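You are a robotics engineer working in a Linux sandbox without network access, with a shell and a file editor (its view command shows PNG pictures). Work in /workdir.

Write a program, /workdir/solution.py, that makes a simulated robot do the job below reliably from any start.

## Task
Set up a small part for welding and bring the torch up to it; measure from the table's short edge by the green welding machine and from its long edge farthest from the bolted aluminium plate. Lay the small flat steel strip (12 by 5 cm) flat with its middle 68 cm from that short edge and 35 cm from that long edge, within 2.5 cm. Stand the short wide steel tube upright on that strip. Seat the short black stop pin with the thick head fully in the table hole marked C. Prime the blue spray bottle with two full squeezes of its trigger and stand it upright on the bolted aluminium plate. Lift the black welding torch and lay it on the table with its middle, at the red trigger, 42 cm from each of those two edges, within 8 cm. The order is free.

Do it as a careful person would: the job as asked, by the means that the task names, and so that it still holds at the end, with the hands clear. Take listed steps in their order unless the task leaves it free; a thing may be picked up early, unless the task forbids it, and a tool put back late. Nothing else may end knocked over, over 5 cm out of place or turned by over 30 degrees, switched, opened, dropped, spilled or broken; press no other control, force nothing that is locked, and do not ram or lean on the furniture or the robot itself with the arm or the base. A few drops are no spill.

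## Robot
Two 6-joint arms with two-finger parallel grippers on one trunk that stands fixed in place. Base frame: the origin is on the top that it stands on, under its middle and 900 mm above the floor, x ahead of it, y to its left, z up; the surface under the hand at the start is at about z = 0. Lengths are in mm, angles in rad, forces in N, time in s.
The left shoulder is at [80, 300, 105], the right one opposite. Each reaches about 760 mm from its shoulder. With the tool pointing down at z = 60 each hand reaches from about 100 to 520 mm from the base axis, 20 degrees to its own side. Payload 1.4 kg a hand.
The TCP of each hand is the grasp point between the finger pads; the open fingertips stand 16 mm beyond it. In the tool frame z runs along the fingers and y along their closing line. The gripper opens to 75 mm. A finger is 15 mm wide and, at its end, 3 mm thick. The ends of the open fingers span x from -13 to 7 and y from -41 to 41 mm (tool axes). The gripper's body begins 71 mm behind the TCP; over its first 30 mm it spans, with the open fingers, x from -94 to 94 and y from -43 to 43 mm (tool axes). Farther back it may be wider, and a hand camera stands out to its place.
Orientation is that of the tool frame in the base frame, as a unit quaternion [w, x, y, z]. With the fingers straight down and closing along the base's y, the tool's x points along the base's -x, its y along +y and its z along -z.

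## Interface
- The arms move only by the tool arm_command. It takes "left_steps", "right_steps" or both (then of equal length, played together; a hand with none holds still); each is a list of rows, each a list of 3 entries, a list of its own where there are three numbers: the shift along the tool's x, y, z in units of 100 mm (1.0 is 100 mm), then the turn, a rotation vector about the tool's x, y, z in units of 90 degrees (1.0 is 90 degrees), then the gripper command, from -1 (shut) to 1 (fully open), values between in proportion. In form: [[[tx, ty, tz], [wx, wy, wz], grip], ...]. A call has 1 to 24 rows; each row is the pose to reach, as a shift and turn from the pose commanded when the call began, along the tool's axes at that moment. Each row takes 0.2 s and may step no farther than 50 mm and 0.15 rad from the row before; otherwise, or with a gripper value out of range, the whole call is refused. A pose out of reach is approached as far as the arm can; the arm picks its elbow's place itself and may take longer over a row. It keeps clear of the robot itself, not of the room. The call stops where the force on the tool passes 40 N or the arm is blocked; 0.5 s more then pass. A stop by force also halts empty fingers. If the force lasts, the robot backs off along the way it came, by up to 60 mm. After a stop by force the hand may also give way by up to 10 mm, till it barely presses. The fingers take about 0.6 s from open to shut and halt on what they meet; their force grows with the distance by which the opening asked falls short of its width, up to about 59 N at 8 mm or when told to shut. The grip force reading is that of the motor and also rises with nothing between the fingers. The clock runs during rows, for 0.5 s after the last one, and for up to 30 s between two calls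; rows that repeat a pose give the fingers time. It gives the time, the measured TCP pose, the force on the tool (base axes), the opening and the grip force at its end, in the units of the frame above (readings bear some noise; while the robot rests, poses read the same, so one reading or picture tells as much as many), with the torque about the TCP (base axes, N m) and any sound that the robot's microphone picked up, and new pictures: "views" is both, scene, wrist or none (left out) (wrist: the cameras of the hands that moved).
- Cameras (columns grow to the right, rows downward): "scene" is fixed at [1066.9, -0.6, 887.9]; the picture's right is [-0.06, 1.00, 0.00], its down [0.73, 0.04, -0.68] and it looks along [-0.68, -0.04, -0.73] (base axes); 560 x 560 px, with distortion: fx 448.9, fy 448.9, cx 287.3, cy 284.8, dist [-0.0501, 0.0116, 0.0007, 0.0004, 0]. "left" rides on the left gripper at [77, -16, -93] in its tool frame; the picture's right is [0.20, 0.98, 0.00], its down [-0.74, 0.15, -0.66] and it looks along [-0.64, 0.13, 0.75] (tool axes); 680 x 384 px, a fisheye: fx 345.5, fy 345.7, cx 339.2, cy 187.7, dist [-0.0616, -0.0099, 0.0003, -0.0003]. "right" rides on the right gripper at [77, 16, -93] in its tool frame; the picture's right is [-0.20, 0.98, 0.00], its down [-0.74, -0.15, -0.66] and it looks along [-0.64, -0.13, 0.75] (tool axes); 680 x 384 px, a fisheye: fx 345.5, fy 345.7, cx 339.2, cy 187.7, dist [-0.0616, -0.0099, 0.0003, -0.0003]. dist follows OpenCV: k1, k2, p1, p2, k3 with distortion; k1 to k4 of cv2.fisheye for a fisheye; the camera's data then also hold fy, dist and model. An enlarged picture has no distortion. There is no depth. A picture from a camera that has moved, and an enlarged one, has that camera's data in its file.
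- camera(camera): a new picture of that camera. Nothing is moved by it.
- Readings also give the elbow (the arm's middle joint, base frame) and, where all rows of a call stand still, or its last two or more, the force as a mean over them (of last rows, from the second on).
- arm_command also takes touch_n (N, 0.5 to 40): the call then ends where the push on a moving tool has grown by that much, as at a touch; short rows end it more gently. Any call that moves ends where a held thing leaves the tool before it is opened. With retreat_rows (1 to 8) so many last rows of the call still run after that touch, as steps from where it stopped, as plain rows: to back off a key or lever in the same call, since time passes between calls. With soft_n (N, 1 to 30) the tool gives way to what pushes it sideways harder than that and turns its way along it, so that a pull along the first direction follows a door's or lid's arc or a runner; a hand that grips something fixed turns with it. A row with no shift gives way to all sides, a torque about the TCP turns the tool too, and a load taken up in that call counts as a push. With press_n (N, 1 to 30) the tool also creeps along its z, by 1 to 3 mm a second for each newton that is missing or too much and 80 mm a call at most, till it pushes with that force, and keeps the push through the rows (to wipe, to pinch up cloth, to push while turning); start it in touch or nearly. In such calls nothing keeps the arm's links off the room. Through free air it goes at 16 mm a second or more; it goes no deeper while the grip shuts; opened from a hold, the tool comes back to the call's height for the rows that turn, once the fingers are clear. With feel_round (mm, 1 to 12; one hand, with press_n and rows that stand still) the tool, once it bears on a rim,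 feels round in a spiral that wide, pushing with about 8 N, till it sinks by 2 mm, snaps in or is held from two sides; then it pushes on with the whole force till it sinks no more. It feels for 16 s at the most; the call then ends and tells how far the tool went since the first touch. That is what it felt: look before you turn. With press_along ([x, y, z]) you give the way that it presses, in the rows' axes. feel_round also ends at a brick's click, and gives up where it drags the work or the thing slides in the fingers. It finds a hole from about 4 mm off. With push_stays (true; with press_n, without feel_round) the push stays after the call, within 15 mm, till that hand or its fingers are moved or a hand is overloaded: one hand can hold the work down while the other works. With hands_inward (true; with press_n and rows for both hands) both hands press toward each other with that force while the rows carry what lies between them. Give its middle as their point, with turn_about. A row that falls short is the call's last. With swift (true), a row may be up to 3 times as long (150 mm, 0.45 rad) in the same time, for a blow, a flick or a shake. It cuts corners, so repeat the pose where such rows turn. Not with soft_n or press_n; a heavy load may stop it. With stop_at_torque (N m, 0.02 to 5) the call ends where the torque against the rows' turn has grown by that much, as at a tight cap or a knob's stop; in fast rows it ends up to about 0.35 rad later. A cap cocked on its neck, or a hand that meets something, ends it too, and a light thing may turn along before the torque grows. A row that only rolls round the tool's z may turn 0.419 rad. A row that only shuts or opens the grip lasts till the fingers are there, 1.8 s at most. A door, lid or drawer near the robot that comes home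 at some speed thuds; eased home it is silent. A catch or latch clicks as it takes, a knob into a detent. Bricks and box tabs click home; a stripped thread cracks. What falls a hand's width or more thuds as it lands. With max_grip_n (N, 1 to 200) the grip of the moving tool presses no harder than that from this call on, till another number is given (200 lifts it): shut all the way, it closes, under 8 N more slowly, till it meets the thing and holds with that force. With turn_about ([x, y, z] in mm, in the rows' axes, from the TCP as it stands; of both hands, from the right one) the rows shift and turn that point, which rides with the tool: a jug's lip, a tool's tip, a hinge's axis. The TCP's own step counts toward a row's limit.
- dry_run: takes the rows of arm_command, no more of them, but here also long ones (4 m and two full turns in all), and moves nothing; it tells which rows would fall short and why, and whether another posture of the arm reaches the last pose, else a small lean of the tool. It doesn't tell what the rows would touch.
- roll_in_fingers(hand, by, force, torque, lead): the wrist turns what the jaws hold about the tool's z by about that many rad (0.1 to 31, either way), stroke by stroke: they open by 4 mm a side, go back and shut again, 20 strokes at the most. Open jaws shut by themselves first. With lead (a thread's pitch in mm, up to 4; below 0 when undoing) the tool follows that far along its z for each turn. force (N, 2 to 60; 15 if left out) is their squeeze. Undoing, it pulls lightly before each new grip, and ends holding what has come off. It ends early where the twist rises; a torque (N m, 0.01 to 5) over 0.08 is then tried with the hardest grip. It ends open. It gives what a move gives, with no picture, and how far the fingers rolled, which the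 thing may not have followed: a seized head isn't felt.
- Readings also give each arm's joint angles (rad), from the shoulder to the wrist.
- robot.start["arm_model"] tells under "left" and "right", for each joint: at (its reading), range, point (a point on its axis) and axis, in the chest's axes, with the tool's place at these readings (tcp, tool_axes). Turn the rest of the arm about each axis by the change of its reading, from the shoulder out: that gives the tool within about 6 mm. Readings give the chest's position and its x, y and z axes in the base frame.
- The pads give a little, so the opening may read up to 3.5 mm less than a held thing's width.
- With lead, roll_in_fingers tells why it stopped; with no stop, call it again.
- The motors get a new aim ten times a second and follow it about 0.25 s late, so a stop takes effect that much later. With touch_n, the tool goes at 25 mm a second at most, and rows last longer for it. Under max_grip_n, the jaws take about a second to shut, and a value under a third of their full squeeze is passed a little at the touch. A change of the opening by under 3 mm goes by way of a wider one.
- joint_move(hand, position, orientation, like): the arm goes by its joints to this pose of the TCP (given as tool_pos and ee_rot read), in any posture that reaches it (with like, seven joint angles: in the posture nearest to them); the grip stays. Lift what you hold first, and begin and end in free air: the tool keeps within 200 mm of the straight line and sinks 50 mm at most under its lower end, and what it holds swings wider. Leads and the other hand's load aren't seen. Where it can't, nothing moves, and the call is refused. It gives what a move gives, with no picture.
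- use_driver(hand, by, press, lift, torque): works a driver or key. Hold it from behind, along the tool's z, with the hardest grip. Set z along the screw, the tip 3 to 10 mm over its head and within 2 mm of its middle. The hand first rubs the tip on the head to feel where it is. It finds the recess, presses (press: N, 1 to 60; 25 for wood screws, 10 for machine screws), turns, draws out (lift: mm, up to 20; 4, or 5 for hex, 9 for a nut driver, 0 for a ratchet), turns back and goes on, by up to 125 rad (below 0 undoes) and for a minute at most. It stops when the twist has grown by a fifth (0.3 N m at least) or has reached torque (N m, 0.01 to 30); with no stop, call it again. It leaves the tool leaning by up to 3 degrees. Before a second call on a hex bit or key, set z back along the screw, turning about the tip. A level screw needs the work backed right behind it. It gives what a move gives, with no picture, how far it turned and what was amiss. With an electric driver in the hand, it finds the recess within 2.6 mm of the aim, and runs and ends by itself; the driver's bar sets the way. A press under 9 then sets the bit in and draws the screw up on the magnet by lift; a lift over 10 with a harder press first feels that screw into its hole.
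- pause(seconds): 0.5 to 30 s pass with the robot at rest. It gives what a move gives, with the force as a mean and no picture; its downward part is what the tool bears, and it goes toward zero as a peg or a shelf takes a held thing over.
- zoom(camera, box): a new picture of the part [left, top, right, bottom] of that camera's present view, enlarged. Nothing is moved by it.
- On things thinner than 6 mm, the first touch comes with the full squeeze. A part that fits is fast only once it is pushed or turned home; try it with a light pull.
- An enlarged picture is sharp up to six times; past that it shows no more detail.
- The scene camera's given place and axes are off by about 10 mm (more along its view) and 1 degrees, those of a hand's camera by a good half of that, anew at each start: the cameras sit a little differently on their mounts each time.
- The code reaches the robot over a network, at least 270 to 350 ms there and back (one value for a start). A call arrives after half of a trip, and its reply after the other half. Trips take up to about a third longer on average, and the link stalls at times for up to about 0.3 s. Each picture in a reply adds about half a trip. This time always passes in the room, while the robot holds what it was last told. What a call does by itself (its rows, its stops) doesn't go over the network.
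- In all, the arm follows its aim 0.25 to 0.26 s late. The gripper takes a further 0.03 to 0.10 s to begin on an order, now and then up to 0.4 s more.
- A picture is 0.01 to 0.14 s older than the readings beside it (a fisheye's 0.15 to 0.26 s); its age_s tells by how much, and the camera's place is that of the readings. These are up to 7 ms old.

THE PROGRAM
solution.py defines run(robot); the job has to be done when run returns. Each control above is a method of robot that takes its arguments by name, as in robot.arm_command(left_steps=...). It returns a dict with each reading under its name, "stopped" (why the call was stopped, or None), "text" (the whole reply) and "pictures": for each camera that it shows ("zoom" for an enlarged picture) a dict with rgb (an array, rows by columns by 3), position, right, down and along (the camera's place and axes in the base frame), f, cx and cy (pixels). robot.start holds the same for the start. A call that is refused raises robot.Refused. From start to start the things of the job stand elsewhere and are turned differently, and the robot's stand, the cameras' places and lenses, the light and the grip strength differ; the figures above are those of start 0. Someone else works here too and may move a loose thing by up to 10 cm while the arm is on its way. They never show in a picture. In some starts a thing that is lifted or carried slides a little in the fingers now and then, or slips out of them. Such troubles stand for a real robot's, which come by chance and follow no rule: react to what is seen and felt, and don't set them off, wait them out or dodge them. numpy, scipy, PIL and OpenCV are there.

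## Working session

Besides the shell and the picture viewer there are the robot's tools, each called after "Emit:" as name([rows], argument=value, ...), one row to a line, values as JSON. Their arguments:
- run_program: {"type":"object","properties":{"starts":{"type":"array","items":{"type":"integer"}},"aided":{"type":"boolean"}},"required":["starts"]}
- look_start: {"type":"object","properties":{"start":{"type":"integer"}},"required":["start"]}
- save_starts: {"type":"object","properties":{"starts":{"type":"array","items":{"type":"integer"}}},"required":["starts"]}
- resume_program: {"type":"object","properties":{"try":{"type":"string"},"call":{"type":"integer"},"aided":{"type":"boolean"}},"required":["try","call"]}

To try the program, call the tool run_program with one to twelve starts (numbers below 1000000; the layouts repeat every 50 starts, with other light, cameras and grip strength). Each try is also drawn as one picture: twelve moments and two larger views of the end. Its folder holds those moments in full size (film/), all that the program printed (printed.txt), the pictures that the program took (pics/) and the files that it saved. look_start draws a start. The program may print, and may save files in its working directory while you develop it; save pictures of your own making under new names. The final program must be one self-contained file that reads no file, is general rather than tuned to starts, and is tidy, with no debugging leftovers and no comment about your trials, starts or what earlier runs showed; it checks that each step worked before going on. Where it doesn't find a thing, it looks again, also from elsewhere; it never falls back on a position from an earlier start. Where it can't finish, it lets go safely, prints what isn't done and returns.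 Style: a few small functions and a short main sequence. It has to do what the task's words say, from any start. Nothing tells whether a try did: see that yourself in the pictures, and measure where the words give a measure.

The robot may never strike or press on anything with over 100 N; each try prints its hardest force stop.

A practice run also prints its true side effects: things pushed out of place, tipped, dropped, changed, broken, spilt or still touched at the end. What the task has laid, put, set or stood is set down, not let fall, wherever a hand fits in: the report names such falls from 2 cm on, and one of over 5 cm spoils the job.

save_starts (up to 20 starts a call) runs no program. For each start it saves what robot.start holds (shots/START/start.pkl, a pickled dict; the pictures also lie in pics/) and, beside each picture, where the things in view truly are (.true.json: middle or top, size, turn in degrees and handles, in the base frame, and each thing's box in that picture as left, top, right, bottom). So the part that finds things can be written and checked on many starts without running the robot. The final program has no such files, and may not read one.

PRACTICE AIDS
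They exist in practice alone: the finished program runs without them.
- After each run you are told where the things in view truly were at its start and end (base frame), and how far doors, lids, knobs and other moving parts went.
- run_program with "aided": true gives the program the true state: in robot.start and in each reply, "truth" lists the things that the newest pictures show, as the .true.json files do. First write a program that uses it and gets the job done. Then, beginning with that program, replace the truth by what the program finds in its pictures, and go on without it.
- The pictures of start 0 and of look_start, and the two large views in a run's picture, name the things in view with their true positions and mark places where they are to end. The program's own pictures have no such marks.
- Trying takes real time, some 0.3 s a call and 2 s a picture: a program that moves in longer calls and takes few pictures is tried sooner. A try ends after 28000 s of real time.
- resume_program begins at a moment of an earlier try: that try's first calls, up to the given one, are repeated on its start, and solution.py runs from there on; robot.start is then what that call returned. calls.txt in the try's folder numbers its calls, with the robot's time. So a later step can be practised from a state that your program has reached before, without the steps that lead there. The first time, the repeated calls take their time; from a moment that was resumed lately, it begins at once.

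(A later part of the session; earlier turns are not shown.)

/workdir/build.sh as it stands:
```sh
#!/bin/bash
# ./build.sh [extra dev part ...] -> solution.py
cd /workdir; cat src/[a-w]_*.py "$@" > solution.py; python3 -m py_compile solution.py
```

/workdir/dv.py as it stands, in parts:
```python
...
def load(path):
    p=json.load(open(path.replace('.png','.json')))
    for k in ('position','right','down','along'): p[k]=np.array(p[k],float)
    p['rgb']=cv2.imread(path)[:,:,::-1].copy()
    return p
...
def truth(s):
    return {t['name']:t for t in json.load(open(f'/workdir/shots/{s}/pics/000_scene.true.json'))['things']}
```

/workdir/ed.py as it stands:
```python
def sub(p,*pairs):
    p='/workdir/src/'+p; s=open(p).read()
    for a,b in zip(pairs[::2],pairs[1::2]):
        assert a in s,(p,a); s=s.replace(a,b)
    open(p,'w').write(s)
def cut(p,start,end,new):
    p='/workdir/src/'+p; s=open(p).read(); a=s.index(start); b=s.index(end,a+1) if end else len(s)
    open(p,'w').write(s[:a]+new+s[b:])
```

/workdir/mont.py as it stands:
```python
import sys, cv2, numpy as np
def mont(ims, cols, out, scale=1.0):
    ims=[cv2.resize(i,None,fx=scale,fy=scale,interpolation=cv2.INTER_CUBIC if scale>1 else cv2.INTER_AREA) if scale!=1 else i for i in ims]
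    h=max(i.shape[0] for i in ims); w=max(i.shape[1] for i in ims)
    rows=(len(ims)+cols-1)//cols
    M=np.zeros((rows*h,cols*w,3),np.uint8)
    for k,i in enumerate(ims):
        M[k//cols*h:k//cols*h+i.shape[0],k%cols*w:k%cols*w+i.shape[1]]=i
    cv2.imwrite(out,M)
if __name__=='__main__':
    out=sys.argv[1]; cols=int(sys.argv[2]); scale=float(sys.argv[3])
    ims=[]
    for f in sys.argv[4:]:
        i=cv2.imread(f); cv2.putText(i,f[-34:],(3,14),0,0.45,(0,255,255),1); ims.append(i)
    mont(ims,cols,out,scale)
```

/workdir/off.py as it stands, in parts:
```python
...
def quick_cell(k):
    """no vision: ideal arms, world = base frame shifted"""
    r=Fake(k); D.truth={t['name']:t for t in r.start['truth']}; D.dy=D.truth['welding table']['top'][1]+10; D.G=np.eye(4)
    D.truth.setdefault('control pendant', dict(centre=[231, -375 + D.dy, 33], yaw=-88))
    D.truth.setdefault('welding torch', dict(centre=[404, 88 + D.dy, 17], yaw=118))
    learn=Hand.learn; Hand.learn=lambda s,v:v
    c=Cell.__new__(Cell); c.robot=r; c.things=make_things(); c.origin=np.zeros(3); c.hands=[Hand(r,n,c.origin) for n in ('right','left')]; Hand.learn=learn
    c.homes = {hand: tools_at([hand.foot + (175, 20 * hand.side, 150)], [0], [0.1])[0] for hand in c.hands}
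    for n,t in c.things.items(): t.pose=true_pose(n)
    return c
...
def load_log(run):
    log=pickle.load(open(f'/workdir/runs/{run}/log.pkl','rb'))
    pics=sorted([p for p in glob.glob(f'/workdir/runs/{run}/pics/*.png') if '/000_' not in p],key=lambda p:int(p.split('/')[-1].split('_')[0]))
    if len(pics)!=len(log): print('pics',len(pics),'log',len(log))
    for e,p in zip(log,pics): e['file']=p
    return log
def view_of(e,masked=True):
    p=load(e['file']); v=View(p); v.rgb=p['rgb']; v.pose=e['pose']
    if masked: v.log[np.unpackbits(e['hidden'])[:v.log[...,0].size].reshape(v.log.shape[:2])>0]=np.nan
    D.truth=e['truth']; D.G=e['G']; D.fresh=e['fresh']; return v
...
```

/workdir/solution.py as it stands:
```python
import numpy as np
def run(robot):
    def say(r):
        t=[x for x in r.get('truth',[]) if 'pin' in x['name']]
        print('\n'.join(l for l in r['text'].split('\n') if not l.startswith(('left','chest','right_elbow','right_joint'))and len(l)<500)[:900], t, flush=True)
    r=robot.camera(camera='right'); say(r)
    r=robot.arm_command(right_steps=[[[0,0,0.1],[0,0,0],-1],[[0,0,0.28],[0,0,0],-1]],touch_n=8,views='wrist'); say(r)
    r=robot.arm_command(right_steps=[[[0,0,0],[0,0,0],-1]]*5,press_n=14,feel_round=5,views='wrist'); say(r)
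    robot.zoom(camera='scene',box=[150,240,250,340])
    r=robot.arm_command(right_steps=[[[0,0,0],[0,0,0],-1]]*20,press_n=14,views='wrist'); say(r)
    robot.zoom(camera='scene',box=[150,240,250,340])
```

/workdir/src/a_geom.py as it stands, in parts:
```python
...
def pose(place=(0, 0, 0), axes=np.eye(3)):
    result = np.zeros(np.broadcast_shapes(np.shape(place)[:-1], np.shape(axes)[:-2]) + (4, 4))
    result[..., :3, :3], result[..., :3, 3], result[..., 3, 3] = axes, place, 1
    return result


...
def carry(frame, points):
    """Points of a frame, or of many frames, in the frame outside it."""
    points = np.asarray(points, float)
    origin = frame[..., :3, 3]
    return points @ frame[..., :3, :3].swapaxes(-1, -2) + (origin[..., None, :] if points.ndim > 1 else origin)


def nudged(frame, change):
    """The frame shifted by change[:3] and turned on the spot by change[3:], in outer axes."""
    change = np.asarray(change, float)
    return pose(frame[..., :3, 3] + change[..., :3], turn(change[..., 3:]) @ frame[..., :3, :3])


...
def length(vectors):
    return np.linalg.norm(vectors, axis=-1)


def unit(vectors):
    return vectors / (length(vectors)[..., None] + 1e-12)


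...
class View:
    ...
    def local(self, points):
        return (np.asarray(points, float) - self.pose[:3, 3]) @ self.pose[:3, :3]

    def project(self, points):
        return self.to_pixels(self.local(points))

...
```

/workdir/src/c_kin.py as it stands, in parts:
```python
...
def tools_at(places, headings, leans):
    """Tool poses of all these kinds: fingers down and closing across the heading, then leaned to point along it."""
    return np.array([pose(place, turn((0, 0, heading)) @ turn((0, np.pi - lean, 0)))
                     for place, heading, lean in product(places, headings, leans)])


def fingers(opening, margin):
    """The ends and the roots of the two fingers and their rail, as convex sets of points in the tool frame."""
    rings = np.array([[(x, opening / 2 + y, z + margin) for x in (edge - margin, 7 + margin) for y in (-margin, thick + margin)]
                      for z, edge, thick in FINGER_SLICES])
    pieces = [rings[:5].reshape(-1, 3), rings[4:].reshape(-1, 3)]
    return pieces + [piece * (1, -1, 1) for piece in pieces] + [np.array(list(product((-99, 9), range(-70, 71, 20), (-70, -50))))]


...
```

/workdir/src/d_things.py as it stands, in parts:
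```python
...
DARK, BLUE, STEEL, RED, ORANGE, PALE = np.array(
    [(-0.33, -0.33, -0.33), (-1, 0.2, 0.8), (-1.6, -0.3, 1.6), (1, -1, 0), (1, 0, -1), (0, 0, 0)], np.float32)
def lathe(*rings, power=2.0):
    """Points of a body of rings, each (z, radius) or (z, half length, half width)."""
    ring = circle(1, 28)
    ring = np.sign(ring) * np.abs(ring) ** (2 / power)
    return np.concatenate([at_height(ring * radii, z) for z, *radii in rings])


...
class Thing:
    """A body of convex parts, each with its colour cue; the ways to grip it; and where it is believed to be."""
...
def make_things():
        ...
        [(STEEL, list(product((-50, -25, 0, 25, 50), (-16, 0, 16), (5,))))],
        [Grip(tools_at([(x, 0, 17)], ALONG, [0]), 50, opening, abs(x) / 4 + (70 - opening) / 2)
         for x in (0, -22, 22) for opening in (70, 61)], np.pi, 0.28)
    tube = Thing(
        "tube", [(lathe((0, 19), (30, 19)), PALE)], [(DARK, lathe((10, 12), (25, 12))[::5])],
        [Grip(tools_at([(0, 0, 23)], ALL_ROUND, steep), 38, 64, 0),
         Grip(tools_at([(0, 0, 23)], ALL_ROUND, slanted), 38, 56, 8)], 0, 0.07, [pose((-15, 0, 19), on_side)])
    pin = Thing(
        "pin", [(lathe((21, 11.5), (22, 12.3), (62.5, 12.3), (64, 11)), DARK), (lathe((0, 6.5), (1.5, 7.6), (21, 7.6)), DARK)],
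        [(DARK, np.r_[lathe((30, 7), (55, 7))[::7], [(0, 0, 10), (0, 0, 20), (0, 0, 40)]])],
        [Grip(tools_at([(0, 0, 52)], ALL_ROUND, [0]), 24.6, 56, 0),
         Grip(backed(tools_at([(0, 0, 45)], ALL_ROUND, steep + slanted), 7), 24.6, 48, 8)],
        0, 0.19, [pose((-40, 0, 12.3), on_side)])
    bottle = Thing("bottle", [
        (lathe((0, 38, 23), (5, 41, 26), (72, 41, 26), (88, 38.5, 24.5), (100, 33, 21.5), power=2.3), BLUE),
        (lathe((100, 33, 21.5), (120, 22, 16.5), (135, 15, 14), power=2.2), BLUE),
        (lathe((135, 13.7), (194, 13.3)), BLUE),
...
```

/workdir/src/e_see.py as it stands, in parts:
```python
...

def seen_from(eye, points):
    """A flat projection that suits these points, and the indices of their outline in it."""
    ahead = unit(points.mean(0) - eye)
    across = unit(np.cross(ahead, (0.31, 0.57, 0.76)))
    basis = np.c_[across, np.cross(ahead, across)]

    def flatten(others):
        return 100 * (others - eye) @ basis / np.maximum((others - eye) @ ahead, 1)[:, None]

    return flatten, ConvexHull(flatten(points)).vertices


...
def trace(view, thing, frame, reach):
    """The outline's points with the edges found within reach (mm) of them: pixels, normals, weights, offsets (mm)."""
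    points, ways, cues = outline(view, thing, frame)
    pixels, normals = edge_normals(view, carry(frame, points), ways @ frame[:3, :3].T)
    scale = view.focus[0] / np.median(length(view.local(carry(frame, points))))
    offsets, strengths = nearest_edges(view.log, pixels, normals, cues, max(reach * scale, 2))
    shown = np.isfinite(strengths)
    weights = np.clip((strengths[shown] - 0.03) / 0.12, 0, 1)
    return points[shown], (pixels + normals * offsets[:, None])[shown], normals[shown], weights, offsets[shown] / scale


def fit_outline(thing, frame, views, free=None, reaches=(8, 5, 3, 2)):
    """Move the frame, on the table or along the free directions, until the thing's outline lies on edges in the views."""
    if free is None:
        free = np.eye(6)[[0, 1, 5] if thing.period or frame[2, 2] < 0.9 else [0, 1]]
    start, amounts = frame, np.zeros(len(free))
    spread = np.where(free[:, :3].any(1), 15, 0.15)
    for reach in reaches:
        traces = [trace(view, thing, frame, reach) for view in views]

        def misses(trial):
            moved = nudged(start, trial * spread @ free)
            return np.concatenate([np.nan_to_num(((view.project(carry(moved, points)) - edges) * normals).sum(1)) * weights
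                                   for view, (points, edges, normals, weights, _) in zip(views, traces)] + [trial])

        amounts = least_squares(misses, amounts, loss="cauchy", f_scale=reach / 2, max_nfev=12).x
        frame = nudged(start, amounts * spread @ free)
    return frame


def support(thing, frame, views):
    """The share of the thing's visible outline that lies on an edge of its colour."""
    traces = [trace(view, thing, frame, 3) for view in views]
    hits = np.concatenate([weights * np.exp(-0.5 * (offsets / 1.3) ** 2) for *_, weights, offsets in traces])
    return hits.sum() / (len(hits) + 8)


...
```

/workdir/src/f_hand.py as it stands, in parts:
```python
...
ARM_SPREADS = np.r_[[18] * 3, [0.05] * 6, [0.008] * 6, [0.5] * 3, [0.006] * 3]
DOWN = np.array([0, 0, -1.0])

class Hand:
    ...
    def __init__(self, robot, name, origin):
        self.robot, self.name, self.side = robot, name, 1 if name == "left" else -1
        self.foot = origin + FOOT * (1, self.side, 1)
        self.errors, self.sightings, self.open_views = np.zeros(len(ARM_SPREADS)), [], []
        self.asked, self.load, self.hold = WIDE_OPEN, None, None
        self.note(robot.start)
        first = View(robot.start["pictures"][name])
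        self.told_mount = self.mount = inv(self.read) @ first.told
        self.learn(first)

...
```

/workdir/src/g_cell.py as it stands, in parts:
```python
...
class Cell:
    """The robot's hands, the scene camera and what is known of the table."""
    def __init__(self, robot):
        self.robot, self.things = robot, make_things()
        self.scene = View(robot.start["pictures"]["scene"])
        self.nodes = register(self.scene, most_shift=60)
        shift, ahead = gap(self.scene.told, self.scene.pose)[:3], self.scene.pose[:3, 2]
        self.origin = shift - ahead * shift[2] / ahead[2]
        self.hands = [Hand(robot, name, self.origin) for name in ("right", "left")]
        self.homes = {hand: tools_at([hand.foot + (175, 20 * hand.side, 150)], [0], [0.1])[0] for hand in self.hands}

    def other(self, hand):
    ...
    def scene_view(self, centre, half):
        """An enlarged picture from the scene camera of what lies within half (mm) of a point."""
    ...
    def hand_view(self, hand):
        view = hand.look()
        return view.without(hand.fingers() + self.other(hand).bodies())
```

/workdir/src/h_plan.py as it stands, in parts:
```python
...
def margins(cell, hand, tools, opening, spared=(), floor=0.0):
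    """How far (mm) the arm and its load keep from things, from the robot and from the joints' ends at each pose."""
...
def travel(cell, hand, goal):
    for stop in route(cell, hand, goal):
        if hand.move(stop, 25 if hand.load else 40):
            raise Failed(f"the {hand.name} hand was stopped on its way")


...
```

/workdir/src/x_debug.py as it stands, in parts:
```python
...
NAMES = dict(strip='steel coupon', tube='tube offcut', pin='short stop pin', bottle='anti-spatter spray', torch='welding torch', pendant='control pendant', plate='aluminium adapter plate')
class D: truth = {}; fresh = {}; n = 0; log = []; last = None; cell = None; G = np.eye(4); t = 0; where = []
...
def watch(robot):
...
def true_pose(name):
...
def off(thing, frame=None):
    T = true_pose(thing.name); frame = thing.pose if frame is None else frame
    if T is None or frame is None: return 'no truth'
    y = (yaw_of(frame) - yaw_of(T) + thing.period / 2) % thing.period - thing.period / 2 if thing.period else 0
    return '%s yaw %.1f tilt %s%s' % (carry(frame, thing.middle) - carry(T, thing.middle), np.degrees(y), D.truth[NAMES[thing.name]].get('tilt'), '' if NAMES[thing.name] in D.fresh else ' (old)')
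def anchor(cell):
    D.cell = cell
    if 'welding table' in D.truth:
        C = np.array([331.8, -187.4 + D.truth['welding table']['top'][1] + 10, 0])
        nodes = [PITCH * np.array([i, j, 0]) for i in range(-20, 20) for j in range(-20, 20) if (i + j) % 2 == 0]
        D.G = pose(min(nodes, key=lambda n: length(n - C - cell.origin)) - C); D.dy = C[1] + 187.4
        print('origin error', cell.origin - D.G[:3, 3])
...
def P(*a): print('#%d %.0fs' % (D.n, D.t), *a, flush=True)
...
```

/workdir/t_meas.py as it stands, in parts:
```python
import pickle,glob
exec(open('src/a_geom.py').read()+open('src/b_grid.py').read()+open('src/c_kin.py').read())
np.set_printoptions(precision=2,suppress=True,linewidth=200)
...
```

View /workdir/viz/a.png

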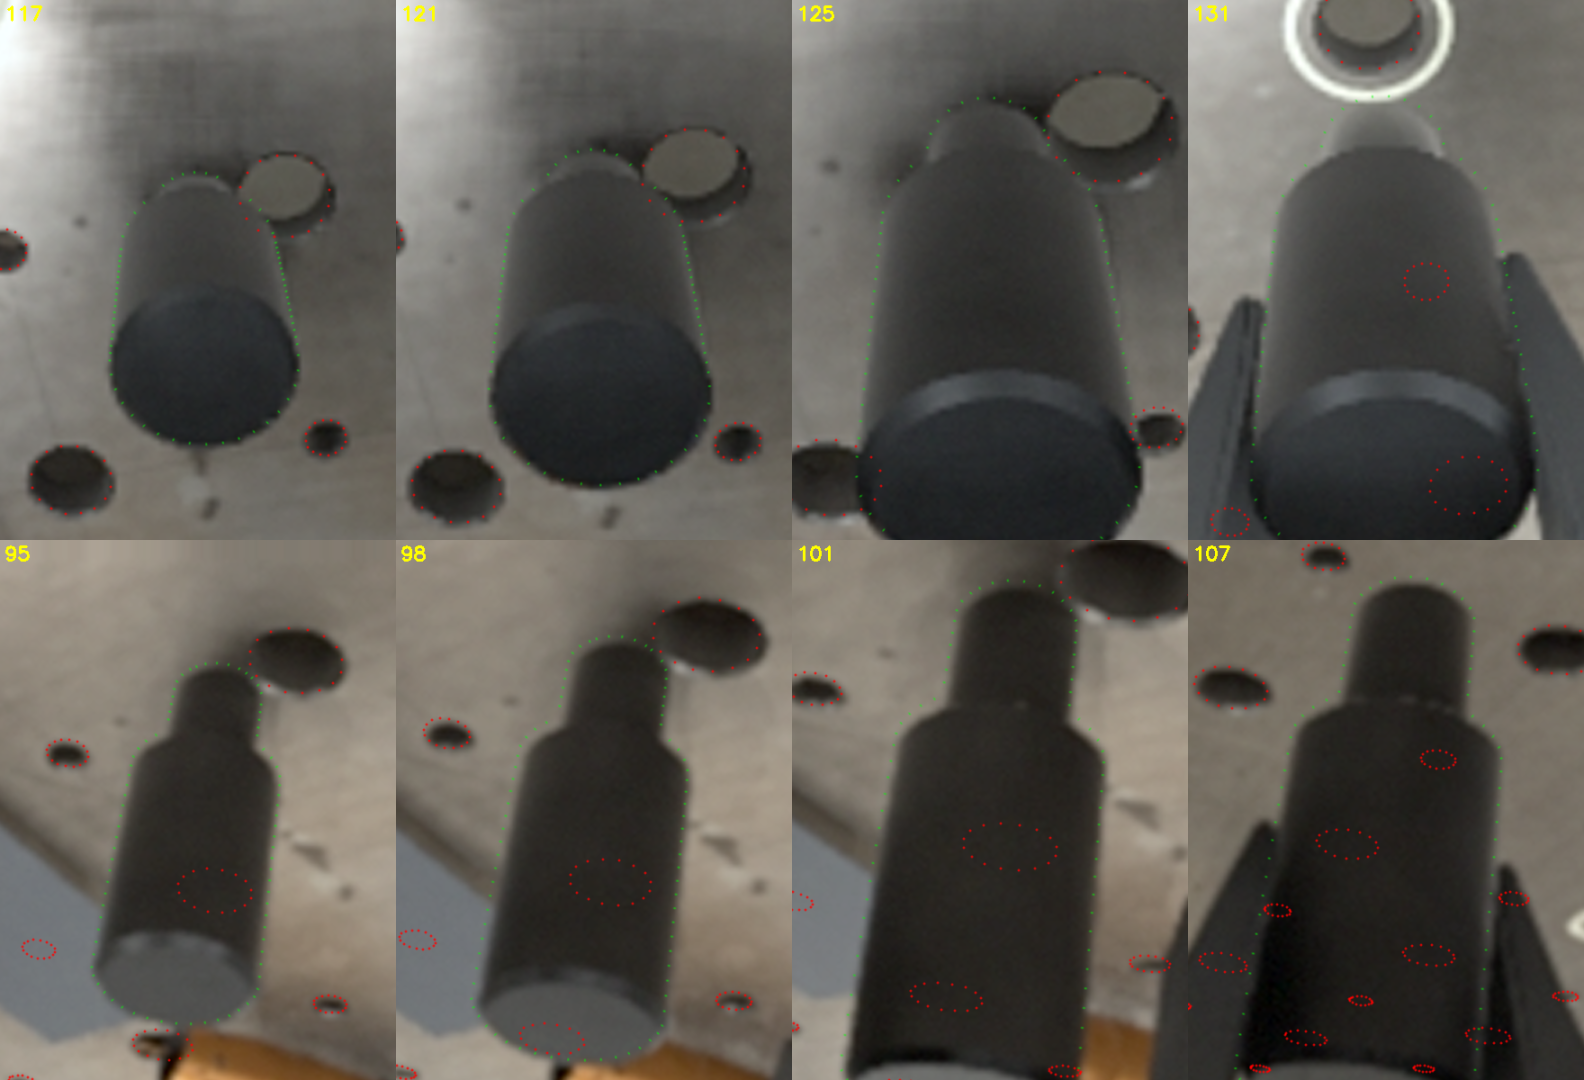

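```bash
cd /workdir
python3 - <<'E'
from ed import *
cut('e_see.py','def fit_outline','def support','''def fit_outline(thing, frame, views, free=None, pivot=None, reaches=(8, 5, 3, 2)):
    """Move the frame until the thing's outline lies on edges in the views.

    It moves on the table, or by the free nudges (each as large as is likely) of a pivot that it hangs on.
    """
    if free is None:
        free = ON_TABLE if thing.period or frame[2, 2] < 0.9 else ON_TABLE[:2]
    pivot = frame if pivot is None else pivot
    hold, amounts = inv(pivot) @ frame, np.zeros(len(free))
    for reach in reaches:
        traces = [trace(view, thing, frame, reach) for view in views]

        def misses(trial):
            moved = nudged(pivot, trial @ free) @ hold
            return np.concatenate([np.nan_to_num(((view.project(carry(moved, points)) - edges) * normals).sum(1)) * weights
                                   for view, (points, edges, normals, weights, _) in zip(views, traces)] + [trial])

        amounts = least_squares(misses, amounts, loss="cauchy", f_scale=reach / 2, max_nfev=12).x
        frame = nudged(pivot, amounts @ free) @ hold
    return frame


''')
sub('e_see.py','def seen_from','''ON_TABLE = np.diag([15, 15, 0, 0, 0, 0.15])[[0, 1, 5]]


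def seen_from''',
'shown = np.isfinite(strengths)','shown = np.isfinite(strengths) & (carry(frame, points)[:, 2] > -3)')
E
cat > t_pin2.py <<'E'
from off import *
V=[]
for run in ('010_start0','012_start0','014_start1','014_start5','014_start13','014_start17'):
    for e in load_log(run):
        v=view_of(e); 
        if NAMES['pin'] not in e['truth']: continue
        F=true_pose('pin')
        if e['hand'] and abs(F[2,3])<.1 and e['truth'][NAMES['pin']]['centre'][0]==230 and e['truth'][NAMES['pin']]['tilt']==0 and NAMES['pin'] in e['fresh'] and length(v.local(F[:3,3]))<260 and not e['hands'][e['hand']]['load']:
            if np.isfinite(v.project(F[:3,3])).all() and 20<v.project(F[:3,3])[0]<660 and 0<v.project(F[:3,3])[1]<384: V.append((run,e['call'],v,F))
print(len(V))
def mk(R,r,c,top,ch,sh=21): return Thing('pin',[(lathe((sh,R-.6),(sh+1,R),(top-ch,R),(top,R-ch)),DARK),(lathe((0,r-c),(c,r),(sh,r)),DARK)],period=0)
for par in [(12.3,7.6,1.3,64,1.4),(12,7.4,2,64,1.5,22),(11.9,7.3,2,64,1.5,22),(12,7.2,2,63.7,1.5,22),(12.2,7.3,2.2,64,1.5,22)]:
    th=mk(*par); out=[]
    for run,c,v,F in V:
        f=fit_outline(th,F,[v]); a=unit((F[:3,3]-v.pose[:3,3])[:2]); d=(f-F)[:2,3]; out.append((d@a,d[0]*a[1]-d[1]*a[0],support(th,f,[v])))
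    out=np.array(out); np.set_printoptions(precision=2); print(par,out.mean(0),out.std(0)); 
print(np.c_[[c for _,c,_,_ in V],out])
E
python3 t_pin2.py
```

```text
12
(12.3, 7.6, 1.3, 64, 1.4) [ 1.12 -0.21  0.76] [0.61 0.23 0.06]
(12, 7.4, 2, 64, 1.5, 22) [ 1.11 -0.07  0.8 ] [0.35 0.28 0.05]
(11.9, 7.3, 2, 64, 1.5, 22) [ 1.1  -0.03  0.8 ] [0.41 0.3  0.05]
(12, 7.2, 2, 63.7, 1.5, 22) [ 1.26 -0.06  0.8 ] [0.46 0.29 0.04]
(12.2, 7.3, 2.2, 64, 1.5, 22) [ 1.04 -0.15  0.78] [0.36 0.24 0.05]
[[ 89.     1.06   0.02   0.73]
 [ 92.     0.59  -0.23   0.75]
 [ 95.     0.46  -0.08   0.73]
 [ 98.     0.86  -0.07   0.76]
 [114.     1.61   0.16   0.78]
 [117.     0.95   0.13   0.76]
 [121.     0.81  -0.07   0.77]
 [125.     1.66   0.     0.75]
 [ 92.     0.85  -0.23   0.78]
 [ 95.     0.98  -0.18   0.84]
 [ 98.     1.3   -0.75   0.84]
 [101.     1.32  -0.47   0.88]]
```

```bash
cd /workdir; cat >> t_pin2.py <<'E'
th=mk(12,7.4,2,64,1.5,22); rows=[]
for run,c,v,F in V:
    p,e,n,w,o=trace(v,th,F,2.5); a=unit((F[:3,3]-v.pose[:3,3])[:2]); al=unit(p[:,:2])@a
    rows+= [(z,x,oo) for z,x,oo,ww in zip(p[:,2],al,o,w) if ww>.5]
rows=np.array(rows)
for nm,m in dict(tip=(rows[:,0]<2.1)&(rows[:,1]<-.7),tipside=(rows[:,0]<2.1)&(rows[:,1]>-.7),shank=(rows[:,0]>2.1)&(rows[:,0]<21.9),shoulder=(rows[:,0]>21.9)&(rows[:,0]<23.1)&(rows[:,1]<-.4),side=(rows[:,0]>23.1)&(rows[:,0]<62),topside=(rows[:,0]>62)&(rows[:,1]<.7),top=(rows[:,0]>62)&(rows[:,1]>.7)).items(): print(nm,m.sum(),np.percentile(rows[m,2],[25,50,75]))
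E
python3 t_pin2.py | tail -7
```

```text
tip 66 [-0.53 -0.15  1.1 ]
tipside 54 [-1.25 -1.05  0.24]
shank 45 [-1.03 -0.65 -0.04]
shoulder 66 [-0.37 -0.08  0.2 ]
side 423 [-0.59 -0.31 -0.04]
topside 117 [0.29 0.52 0.71]
top 99 [0.58 0.71 0.89]
```

```bash
cd /workdir; sed -i 's/^for par in .*/for par in [(12,7.2,2,64,.5,22),(12,7.2,2,64.5,.5,22),(12.1,7.2,2,65,.5,22),(12.1,7.2,2,65,1.2,22),(12.1,7.2,2,65,1.2,23)]:/' t_pin2.py; python3 t_pin2.py | head -18; python3 - <<'E'
import json
for t in json.load(open('/workdir/shots/0/pics/000_scene.true.json'))['things']:
    if 'pin' in t['name'] or 'hole' in t['name']: print(t)
import cv2,glob
print(cv2.imread(sorted(glob.glob('/workdir/runs/014_start1/pics/*zoom.png'))[0]).shape)
E
```

```text
12
(12, 7.2, 2, 64, 0.5, 22) [ 0.37 -0.11  0.79] [0.26 0.27 0.05]
(12, 7.2, 2, 64.5, 0.5, 22) [ 0.01 -0.15  0.78] [0.28 0.26 0.05]
(12.1, 7.2, 2, 65, 0.5, 22) [-0.28 -0.23  0.76] [0.49 0.23 0.05]
(12.1, 7.2, 2, 65, 1.2, 22) [ 0.09 -0.18  0.78] [0.29 0.24 0.05]
(12.1, 7.2, 2, 65, 1.2, 23) [-0.02 -0.18  0.78] [0.25 0.25 0.06]
[[ 89.    -0.01  -0.02   0.72]
 [ 92.    -0.14  -0.25   0.74]
 [ 95.    -0.42  -0.14   0.74]
 [ 98.    -0.46  -0.11   0.74]
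 [114.     0.23   0.11   0.76]
 [117.     0.3    0.12   0.74]
 [121.    -0.07  -0.11   0.75]
 [125.     0.37  -0.03   0.75]
 [ 92.     0.02  -0.17   0.78]
 [ 95.     0.02  -0.21   0.84]
 [ 98.     0.17  -0.81   0.85]
 [101.    -0.23  -0.49   0.91]]
{'name': 'short stop pin', 'centre': [230.0, 0.0, 32.0], 'size': [25.0, 25.0, 64.0], 'yaw': -90.0, 'tilt': 0, 'foot_top_z': [0.0, 64.0], 'box': [295, 253, 305, 275]}
{'name': 'fixture hole marked C', 'top': [332.0, -187.0, -22.0], 'size': [16.0, 16.0], 'yaw': -90.0}
(560, 560, 3)
```

```bash
cd /workdir; python3 - <<'E'
from ed import *
sub('d_things.py','(lathe((21, 11.5), (22, 12.3), (62.5, 12.3), (64, 11)), DARK), (lathe((0, 6.5), (1.5, 7.6), (21, 7.6)), DARK)',
 '(lathe((22, 11.5), (23, 12.1), (63.8, 12.1), (64.7, 11.2)), DARK), (lathe((0, 5.2), (2, 7.2), (22, 7.2)), DARK)')
sub('c_kin.py','product((-99, 9), range(-70, 71, 20), (-70, -50))','product((-99, 7), range(-70, 71, 20), (-70, -60))')
sub('g_cell.py','''        self.homes = {hand: tools_at([hand.foot + (175, 20 * hand.side, 150)], [0], [0.1])[0] for hand in self.hands}
''','')
sub('f_hand.py','''        self.errors, self.sightings''','''        self.lookouts = [tools_at([self.foot + (x, y * self.side, z)], [heading * self.side], [lean])[0]
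                         for x, y, z, heading, lean in LOOKOUTS]
        self.errors, self.sightings''',
'''DOWN = np.array''','''# Where a hand goes to look: its place from the arm's foot (y outward), heading and lean. It rests at the last.
LOOKOUTS = [(130, -50, 145, -1.0, 0.0), (215, -120, 180, -0.5, 0.65), (175, 20, 150, 0.0, 0.1)]
DOWN = np.array''')
sub('../off.py','    c.homes = {hand: tools_at([hand.foot + (175, 20 * hand.side, 150)], [0], [0.1])[0] for hand in c.hands}\n','')
E
cat > src/y_exp.py <<'E'


def run(robot):
    watch(robot); cell = Cell(robot); anchor(cell); T = cell.things; R, L = cell.hands
    W = lambda x, y, z=0: carry(D.G, (x, y + D.dy, z))
    O = cell.origin
    cell.scene_view(O + (400, -230, 80), 250)
    D.truth.setdefault('control pendant', dict(centre=[231, -375 + D.dy, 33], yaw=-88))
    for n in ('bottle', 'pendant'): T[n].pose = true_pose(n)
    try:
        for h in cell.hands:
            for tool in h.lookouts:
                m = margins(cell, h, tool[None], 75)[0]; P(h.name, 'margin', m)
                if m > 10: travel(cell, h, tool); cell.hand_view(h)
        cell.scene_view(O + (310, -210, 20), 210); cell.scene_view(O + (340, 130, 20), 210); cell.scene_view(O + (590, -30, 0), 240)
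    except Exception: traceback.print_exc()
    print((' ' * 150 + '\n') * 40)
E
./build.sh src/x_debug.py src/y_exp.py; cat > t_a.py <<'E'
from off import *
for k in range(30):
    c=quick_cell(k); print(k,[np.round(margins(c,h,np.array(h.lookouts),75)) for h in c.hands], c.hands[0].tool()[:3,3], c.hands[1].tool()[:3,3],D.dy)
E
python3 t_a.py
```

```text
0 [array([10., 20., 20.]), array([10., 20., 20.])] [ 307.1 -297.9  130.8] [398.4 297.2 131.5] 0.0
1 [array([10., 20., 20.]), array([10., 20., 20.])] [ 388.4 -219.   131.1] [389.6 219.1 131.7] -50.0
2 [array([10., 20., 20.]), array([10., 20., 20.])] [ 377.7 -407.   132. ] [397.2 297.3 148.7] -50.0
3 [array([10., 20., 20.]), array([10., 20., 20.])] [ 298.5 -241.8  130.9] [398.8 297.5 130.7] 50.0
4 [array([10., 20., 14.]), array([10., 20., 20.])] [ 387.6 -221.3  131.1] [389.  219.9 131.9] -50.0
5 [array([10., 20., 20.]), array([10., 20., 20.])] [ 398.1 -298.   130.8] [399.5 297.2 113.8] 0.0
6 [array([10., 20., 20.]), array([10., 20., 20.])] [ 307.4 -298.   130.5] [396.3 297.7 130.9] 0.0
7 [array([10., 20., 20.]), array([10., 20., 20.])] [ 388.9 -219.6  131. ] [399.4 297.  117.7] 0.0
8 [array([10., 17., 20.]), array([10., 20., 20.])] [ 398.9 -297.6  130.7] [399.2 297.9 121.1] 0.0
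9 [array([10., 20., 20.]), array([10., 20., 20.])] [ 379.3 -409.2  130.9] [399.4 297.1 120. ] 0.0
10 [array([10., 20., 20.]), array([10., 20., 20.])] [ 306.5 -297.5  130.8] [397.  297.4 132.1] 50.0
11 [array([10., 20., 20.]), array([10., 20., 20.])] [ 398.5 -298.   131. ] [399.6 297.8 120.3] 0.0
12 [array([10., 20., 20.]), array([10., 20., 20.])] [ 307.3 -297.6  130.5] [398.3 297.1 132.1] 0.0
13 [array([10., 20., 20.]), array([10., 20., 20.])] [ 389.1 -219.4  131.2] [396.5 296.7 144.8] -50.0
14 [array([10., 20., 20.]), array([10., 20., 20.])] [ 380.1 -408.1  130.9] [398.8 297.2 131.1] 0.0
15 [array([10., 20., 20.]), array([10., 20., 20.])] [ 389.1 -219.4  131. ] [398.7 297.2 132.4] 0.0
16 [array([10., 20., 20.]), array([10., 20., 20.])] [ 399.2 -298.3  131. ] [398.4 297.  132.7] 50.0
17 [array([10., 20., 20.]), array([10., 20., 20.])] [ 399.5 -297.5  130.7] [399.  297.2 126.1] 0.0
18 [array([10., 20., 11.]), array([10., 20., 20.])] [ 388.2 -219.3  131.1] [398.1 297.4 140.5] -50.0
19 [array([10., 20., 20.]), array([10., 20., 20.])] [ 307.7 -299.5  130.6] [398.9 297.8 123.2] 0.0
20 [array([10., 20., 20.]), array([10., 20., 20.])] [ 380.  -407.1  130.6] [396.7 297.7 131.7] 0.0
21 [array([10., 15., 20.]), array([10., 20., 20.])] [ 379.4 -407.5  130.8] [397.2 297.3 131.8] 50.0
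22 [array([10., 20., 20.]), array([10., 20., 20.])] [ 378.8 -408.6  131. ] [397.8 297.4 131.4] 0.0
23 [array([10., 20., 20.]), array([10., 20., 20.])] [ 388.4 -218.7  130.8] [389.9 218.9 131.4] -50.0
24 [array([10., 20., 20.]), array([10., 20., 20.])] [ 308.  -296.5  132.6] [398.9 297.2 133.1] 50.0
25 [array([10., 20., 10.]), array([10., 20., 20.])] [ 379.5 -407.7  130.9] [399.2 297.3 122.4] 50.0
26 [array([10., 20., 20.]), array([10., 20., 20.])] [ 388.  -219.4  131.2] [399.4 296.8 120. ] 0.0
27 [array([10., 20., 20.]), array([10., 20., 20.])] [ 398.7 -297.7  130.9] [397.7 297.4 131.7] 0.0
28 [array([10., 20., 20.]), array([10., 20., 20.])] [ 307.  -297.6  130.5] [398.8 297.1 131.6] 0.0
29 [array([10., 20., 20.]), array([10., 20., 20.])] [ 378.  -406.9  131.3] [398.5 297.5 131.4] 0.0
```

```bash
cd /workdir; python3 - <<'E'
from ed import *
sub('f_hand.py','[(130, -50, 145, -1.0, 0.0), (215, -120, 180, -0.5, 0.65), (175, 20, 150, 0.0, 0.1)]','[(135, -50, 145, -1.0, 0.15), (205, -120, 180, -0.5, 0.6), (165, 20, 145, 0.0, 0.1)]')
E
python3 t_a.py | awk '{print $2,$3,$4}' | sort | uniq -c; ./build.sh src/x_debug.py src/y_exp.py
```

```text
      1 [array([19., 18., 20.]),
      1 [array([19., 20., 18.]),
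      1 [array([19., 20., 19.]),
     27 [array([19., 20., 20.]),
```

Emit:
run_program(starts=[52,53,54,58,60,64,66,68,71,73,75,79], aided=true)

```text
start 52: the program ran to its end; ended at 43 s after 16 calls; force stops 0; side effects: none; picture: runs/016_start52/film.png
truly, at the start (base frame, mm): welding torch middle [404.0, 38.0, 17.0], turned 118.0 degrees; welding table top [300.0, -60.0, 0.0], turned -90.0 degrees; short stop pin middle [230.0, -50.0, 32.0], turned -90.0 degrees; fixture hole marked C top [332.0, -237.0, -22.0], turned -90.0 degrees; steel coupon middle [277.0, -209.0, 3.0], turned 0.0 degrees; tube offcut middle [165.0, -225.0, 15.0], turned 91.0 degrees; anti-spatter spray middle [413.0, -242.0, 112.0], turned -178.0 degrees; anti-spatter spray trigger middle [444.0, -241.0, 180.0], turned to -0.0 degrees (shut 0.0, open 20.0); aluminium adapter plate top [596.0, -76.0, 13.0], turned -90.0 degrees; pliers handle middle [420.0, 372.0, 125.0], turned to 0.1 degrees (shut 0.0, open 24.0); welding pliers middle [390.0, 380.0, 107.0], turned -13.0 degrees; pendant power switch middle [262.0, -364.0, 64.0], turned to 12.0 degrees (shut -12.0, open 12.0); emergency stop button middle [262.0, -479.0, 79.0], slid to 0.0 (shut 0.0, open 5.0); low bench clamp pad middle [509.0, -449.0, 88.0], turned to -0.0 degrees (shut -25.0, open 35.0); steel tool stand middle [403.0, 391.0, 59.0], turned -58.0 degrees; jog direction switch middle [227.0, -480.0, 64.0], turned to -12.0 degrees (shut -12.0, open 12.0)
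truly, at the end (base frame, mm): welding torch middle [404.0, 38.0, 17.0], turned 118.0 degrees; welding table top [300.0, -60.0, 0.0], turned -90.0 degrees; short stop pin middle [230.0, -50.0, 32.0], turned -90.0 degrees; fixture hole marked C top [332.0, -237.0, -22.0], turned -90.0 degrees; steel coupon middle [277.0, -209.0, 3.0], turned 0.0 degrees; tube offcut middle [165.0, -225.0, 15.0], turned 91.0 degrees; anti-spatter spray middle [413.0, -242.0, 112.0], turned -178.0 degrees; anti-spatter spray trigger middle [444.0, -241.0, 180.0], turned to -0.0 degrees (shut 0.0, open 20.0); aluminium adapter plate top [596.0, -76.0, 13.0], turned -90.0 degrees; voltage trim knob middle [222.0, -364.0, 71.0], turned to -0.0 degrees (shut -90.0, open 90.0); pendant power switch middle [262.0, -364.0, 64.0], turned to 12.0 degrees (shut -12.0, open 12.0); arc enable button middle [182.0, -374.0, 61.0], slid to -0.0 (shut 0.0, open 2.0); clear button middle [183.0, -409.0, 63.0], slid to -0.0 (shut 0.0, open 2.0); control pendant middle [231.0, -425.0, 33.0], turned -88.0 degrees; gas test button middle [185.0, -444.0, 61.0], slid to -0.0 (shut 0.0, open 2.0); emergency stop button middle [262.0, -479.0, 79.0], slid to 0.0 (shut 0.0, open 5.0)
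truly, parts that move: anti-spatter spray trigger turns from 0 (shut) to 20 (open) degrees: -0 at the start, -0 to -0 on the way, -0 at the end; pliers handle turns from 0 (shut) to 24 (open) degrees: 0.1 at the start, 0.1 to 0.1 on the way, 0.1 at the end; pendant power switch turns from -12 (shut) to 12 (open) degrees: 12 at the start, 12 to 12 on the way, 12 at the end; emergency stop button slides from 0 (shut) to 5 (open) mm: 0 at the start, 0 to 0 on the way, 0 at the end; low bench clamp pad turns from -25 (shut) to 35 (open) degrees: -0 at the start, -0 to -0 on the way, -0 at the end; jog direction switch turns from -12 (shut) to 12 (open) degrees: -12 at the start, -12 to -12 on the way, -12 at the end; arc enable button slides from 0 (shut) to 2 (open) mm: -0 at the start, -0 to -0 on the way, -0 at the end; clear button slides from 0 (shut) to 2 (open) mm: -0 at the start, -0 to -0 on the way, -0 at the end

start 53: the program ran to its end; ended at 42 s after 16 calls; force stops 0; side effects: none; picture: runs/016_start53/film.png
truly, at the start (base frame, mm): welding torch middle [404.0, 138.0, 17.0], turned 118.0 degrees; welding table top [300.0, 40.0, 0.0], turned -90.0 degrees; short stop pin middle [230.0, 50.0, 32.0], turned -90.0 degrees; fixture hole marked C top [332.0, -137.0, -22.0], turned -90.0 degrees; steel coupon middle [332.0, -118.0, 3.0], turned 0.0 degrees; tube offcut middle [261.0, -152.0, 15.0], turned -87.0 degrees; anti-spatter spray middle [414.0, -303.0, 112.0], turned -115.0 degrees; anti-spatter spray trigger middle [427.0, -276.0, 180.0], turned to -0.0 degrees (shut 0.0, open 20.0); aluminium adapter plate top [596.0, 24.0, 13.0], turned -90.0 degrees; pendant power switch middle [262.0, -264.0, 64.0], turned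 to 12.0 degrees (shut -12.0, open 12.0); voltage trim knob middle [222.0, -264.0, 71.0], turned to -0.0 degrees (shut -90.0, open 90.0); arc enable button middle [182.0, -274.0, 61.0], slid to -0.0 (shut 0.0, open 2.0); control pendant middle [231.0, -325.0, 33.0], turned -88.0 degrees; clear button middle [183.0, -309.0, 63.0], slid to -0.0 (shut 0.0, open 2.0); emergency stop button middle [262.0, -379.0, 79.0], slid to 0.0 (shut 0.0, open 5.0); gas test button middle [185.0, -344.0, 61.0], slid to -0.0 (shut 0.0, open 2.0)
truly, at the end (base frame, mm): welding torch middle [404.0, 138.0, 17.0], turned 118.0 degrees; welding table top [300.0, 40.0, 0.0], turned -90.0 degrees; short stop pin middle [230.0, 50.0, 32.0], turned -90.0 degrees; fixture hole marked C top [332.0, -137.0, -22.0], turned -90.0 degrees; steel coupon middle [332.0, -118.0, 3.0], turned 0.0 degrees; tube offcut middle [261.0, -152.0, 15.0], turned -87.0 degrees; anti-spatter spray middle [414.0, -303.0, 112.0], turned -115.0 degrees; anti-spatter spray trigger middle [427.0, -276.0, 180.0], turned to -0.0 degrees (shut 0.0, open 20.0); aluminium adapter plate top [596.0, 24.0, 13.0], turned -90.0 degrees; voltage trim knob middle [222.0, -264.0, 71.0], turned to -0.0 degrees (shut -90.0, open 90.0); clear button middle [183.0, -309.0, 63.0], slid to -0.0 (shut 0.0, open 2.0); emergency stop button middle [262.0, -379.0, 79.0], slid to 0.0 (shut 0.0, open 5.0); pendant power switch middle [262.0, -264.0, 64.0], turned to 12.0 degrees (shut -12.0, open 12.0); gas test button middle [185.0, -344.0, 61.0], slid to -0.0 (shut 0.0, open 2.0); arc enable button middle [182.0, -274.0, 61.0], slid to -0.0 (shut 0.0, open 2.0); jog direction switch middle [227.0, -380.0, 64.0], turned to -12.0 degrees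 (shut -12.0, open 12.0)
truly, parts that move: anti-spatter spray trigger turns from 0 (shut) to 20 (open) degrees: -0 at the start, -0 to -0 on the way, -0 at the end; pendant power switch turns from -12 (shut) to 12 (open) degrees: 12 at the start, 12 to 12 on the way, 12 at the end; voltage trim knob turns from -90 (shut) to 90 (open) degrees: -0 at the start, -0 to -0 on the way, -0 at the end; arc enable button slides from 0 (shut) to 2 (open) mm: -0 at the start, -0 to -0 on the way, -0 at the end; clear button slides from 0 (shut) to 2 (open) mm: -0 at the start, -0 to -0 on the way, -0 at the end; emergency stop button slides from 0 (shut) to 5 (open) mm: 0 at the start, 0 to 0 on the way, 0 at the end; gas test button slides from 0 (shut) to 2 (open) mm: -0 at the start, -0 to -0 on the way, -0 at the end; wire jog button slides from 0 (shut) to 2 (open) mm: -0 at the start, -0 to -0 on the way, -0 at the end

start 54: the program ran to its end; ended at 45 s after 18 calls; force stops 0; side effects: none; picture: runs/016_start54/film.png
truly, at the start (base frame, mm): welding torch middle [404.0, 38.0, 17.0], turned 118.0 degrees; welding table top [300.0, -60.0, 0.0], turned -90.0 degrees; short stop pin middle [230.0, -50.0, 32.0], turned -90.0 degrees; fixture hole marked C top [332.0, -237.0, -22.0], turned -90.0 degrees; steel coupon middle [241.0, -218.0, 3.0], turned 0.0 degrees; tube offcut middle [180.0, -210.0, 15.0], turned -90.0 degrees; anti-spatter spray middle [385.0, -334.0, 112.0], turned 135.0 degrees; anti-spatter spray trigger middle [407.0, -356.0, 180.0], turned to -0.0 degrees (shut 0.0, open 20.0); aluminium adapter plate top [596.0, -76.0, 13.0], turned -90.0 degrees; pliers handle middle [420.0, 372.0, 125.0], turned to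 0.1 degrees (shut 0.0, open 24.0); welding pliers middle [390.0, 380.0, 107.0], turned -13.0 degrees; torch nozzle middle [337.0, -103.0, 17.0], turned 118.0 degrees; steel tool stand middle [403.0, 391.0, 59.0], turned -58.0 degrees; pendant power switch middle [262.0, -364.0, 64.0], turned to 12.0 degrees (shut -12.0, open 12.0); torch trigger middle [414.0, 41.0, 17.0], turned to -0.0 degrees (shut 0.0, open 9.0); voltage trim knob middle [222.0, -364.0, 71.0], turned to -0.0 degrees (shut -90.0, open 90.0)
truly, at the end (base frame, mm): welding torch middle [404.0, 38.0, 17.0], turned 118.0 degrees; welding table top [300.0, -60.0, 0.0], turned -90.0 degrees; short stop pin middle [230.0, -50.0, 32.0], turned -90.0 degrees; fixture hole marked C top [332.0, -237.0, -22.0], turned -90.0 degrees; steel coupon middle [241.0, -218.0, 3.0], turned 0.0 degrees; tube offcut middle [180.0, -210.0, 15.0], turned -90.0 degrees; anti-spatter spray middle [385.0, -334.0, 112.0], turned 135.0 degrees; anti-spatter spray trigger middle [407.0, -356.0, 180.0], turned to -0.0 degrees (shut 0.0, open 20.0); aluminium adapter plate top [596.0, -76.0, 13.0], turned -90.0 degrees; voltage trim knob middle [222.0, -364.0, 71.0], turned to -0.0 degrees (shut -90.0, open 90.0); pendant power switch middle [262.0, -364.0, 64.0], turned to 12.0 degrees (shut -12.0, open 12.0); arc enable button middle [182.0, -374.0, 61.0], slid to -0.0 (shut 0.0, open 2.0); clear button middle [183.0, -409.0, 63.0], slid to -0.0 (shut 0.0, open 2.0); control pendant middle [231.0, -425.0, 33.0], turned -88.0 degrees; gas test button middle [185.0, -444.0, 61.0], slid to -0.0 (shut 0.0, open 2.0); welding pliers middle [390.0, 380.0, 107.0], turned -13.0 degrees
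truly, parts that move: anti-spatter spray trigger turns from 0 (shut) to 20 (open) degrees: -0 at the start, -0 to -0 on the way, -0 at the end; pliers handle turns from 0 (shut) to 24 (open) degrees: 0.1 at the start, 0.1 to 0.1 on the way, 0.1 at the end; pendant power switch turns from -12 (shut) to 12 (open) degrees: 12 at the start, 12 to 12 on the way, 12 at the end; torch trigger turns from 0 (shut) to 9 (open) degrees: -0 at the start, -0 to -0 on the way, -0 at the end; voltage trim knob turns from -90 (shut) to 90 (open) degrees: -0 at the start, -0 to -0 on the way, -0 at the end; arc enable button slides from 0 (shut) to 2 (open) mm: -0 at the start, -0 to -0 on the way, -0 at the end; clear button slides from 0 (shut) to 2 (open) mm: -0 at the start, -0 to -0 on the way, -0 at the end; gas test button slides from 0 (shut) to 2 (open) mm: -0 at the start, -0 to -0 on the way, -0 at the end

start 58: the program ran to its end; ended at 49 s after 20 calls; force stops 0; side effects: none; picture: runs/016_start58/film.png
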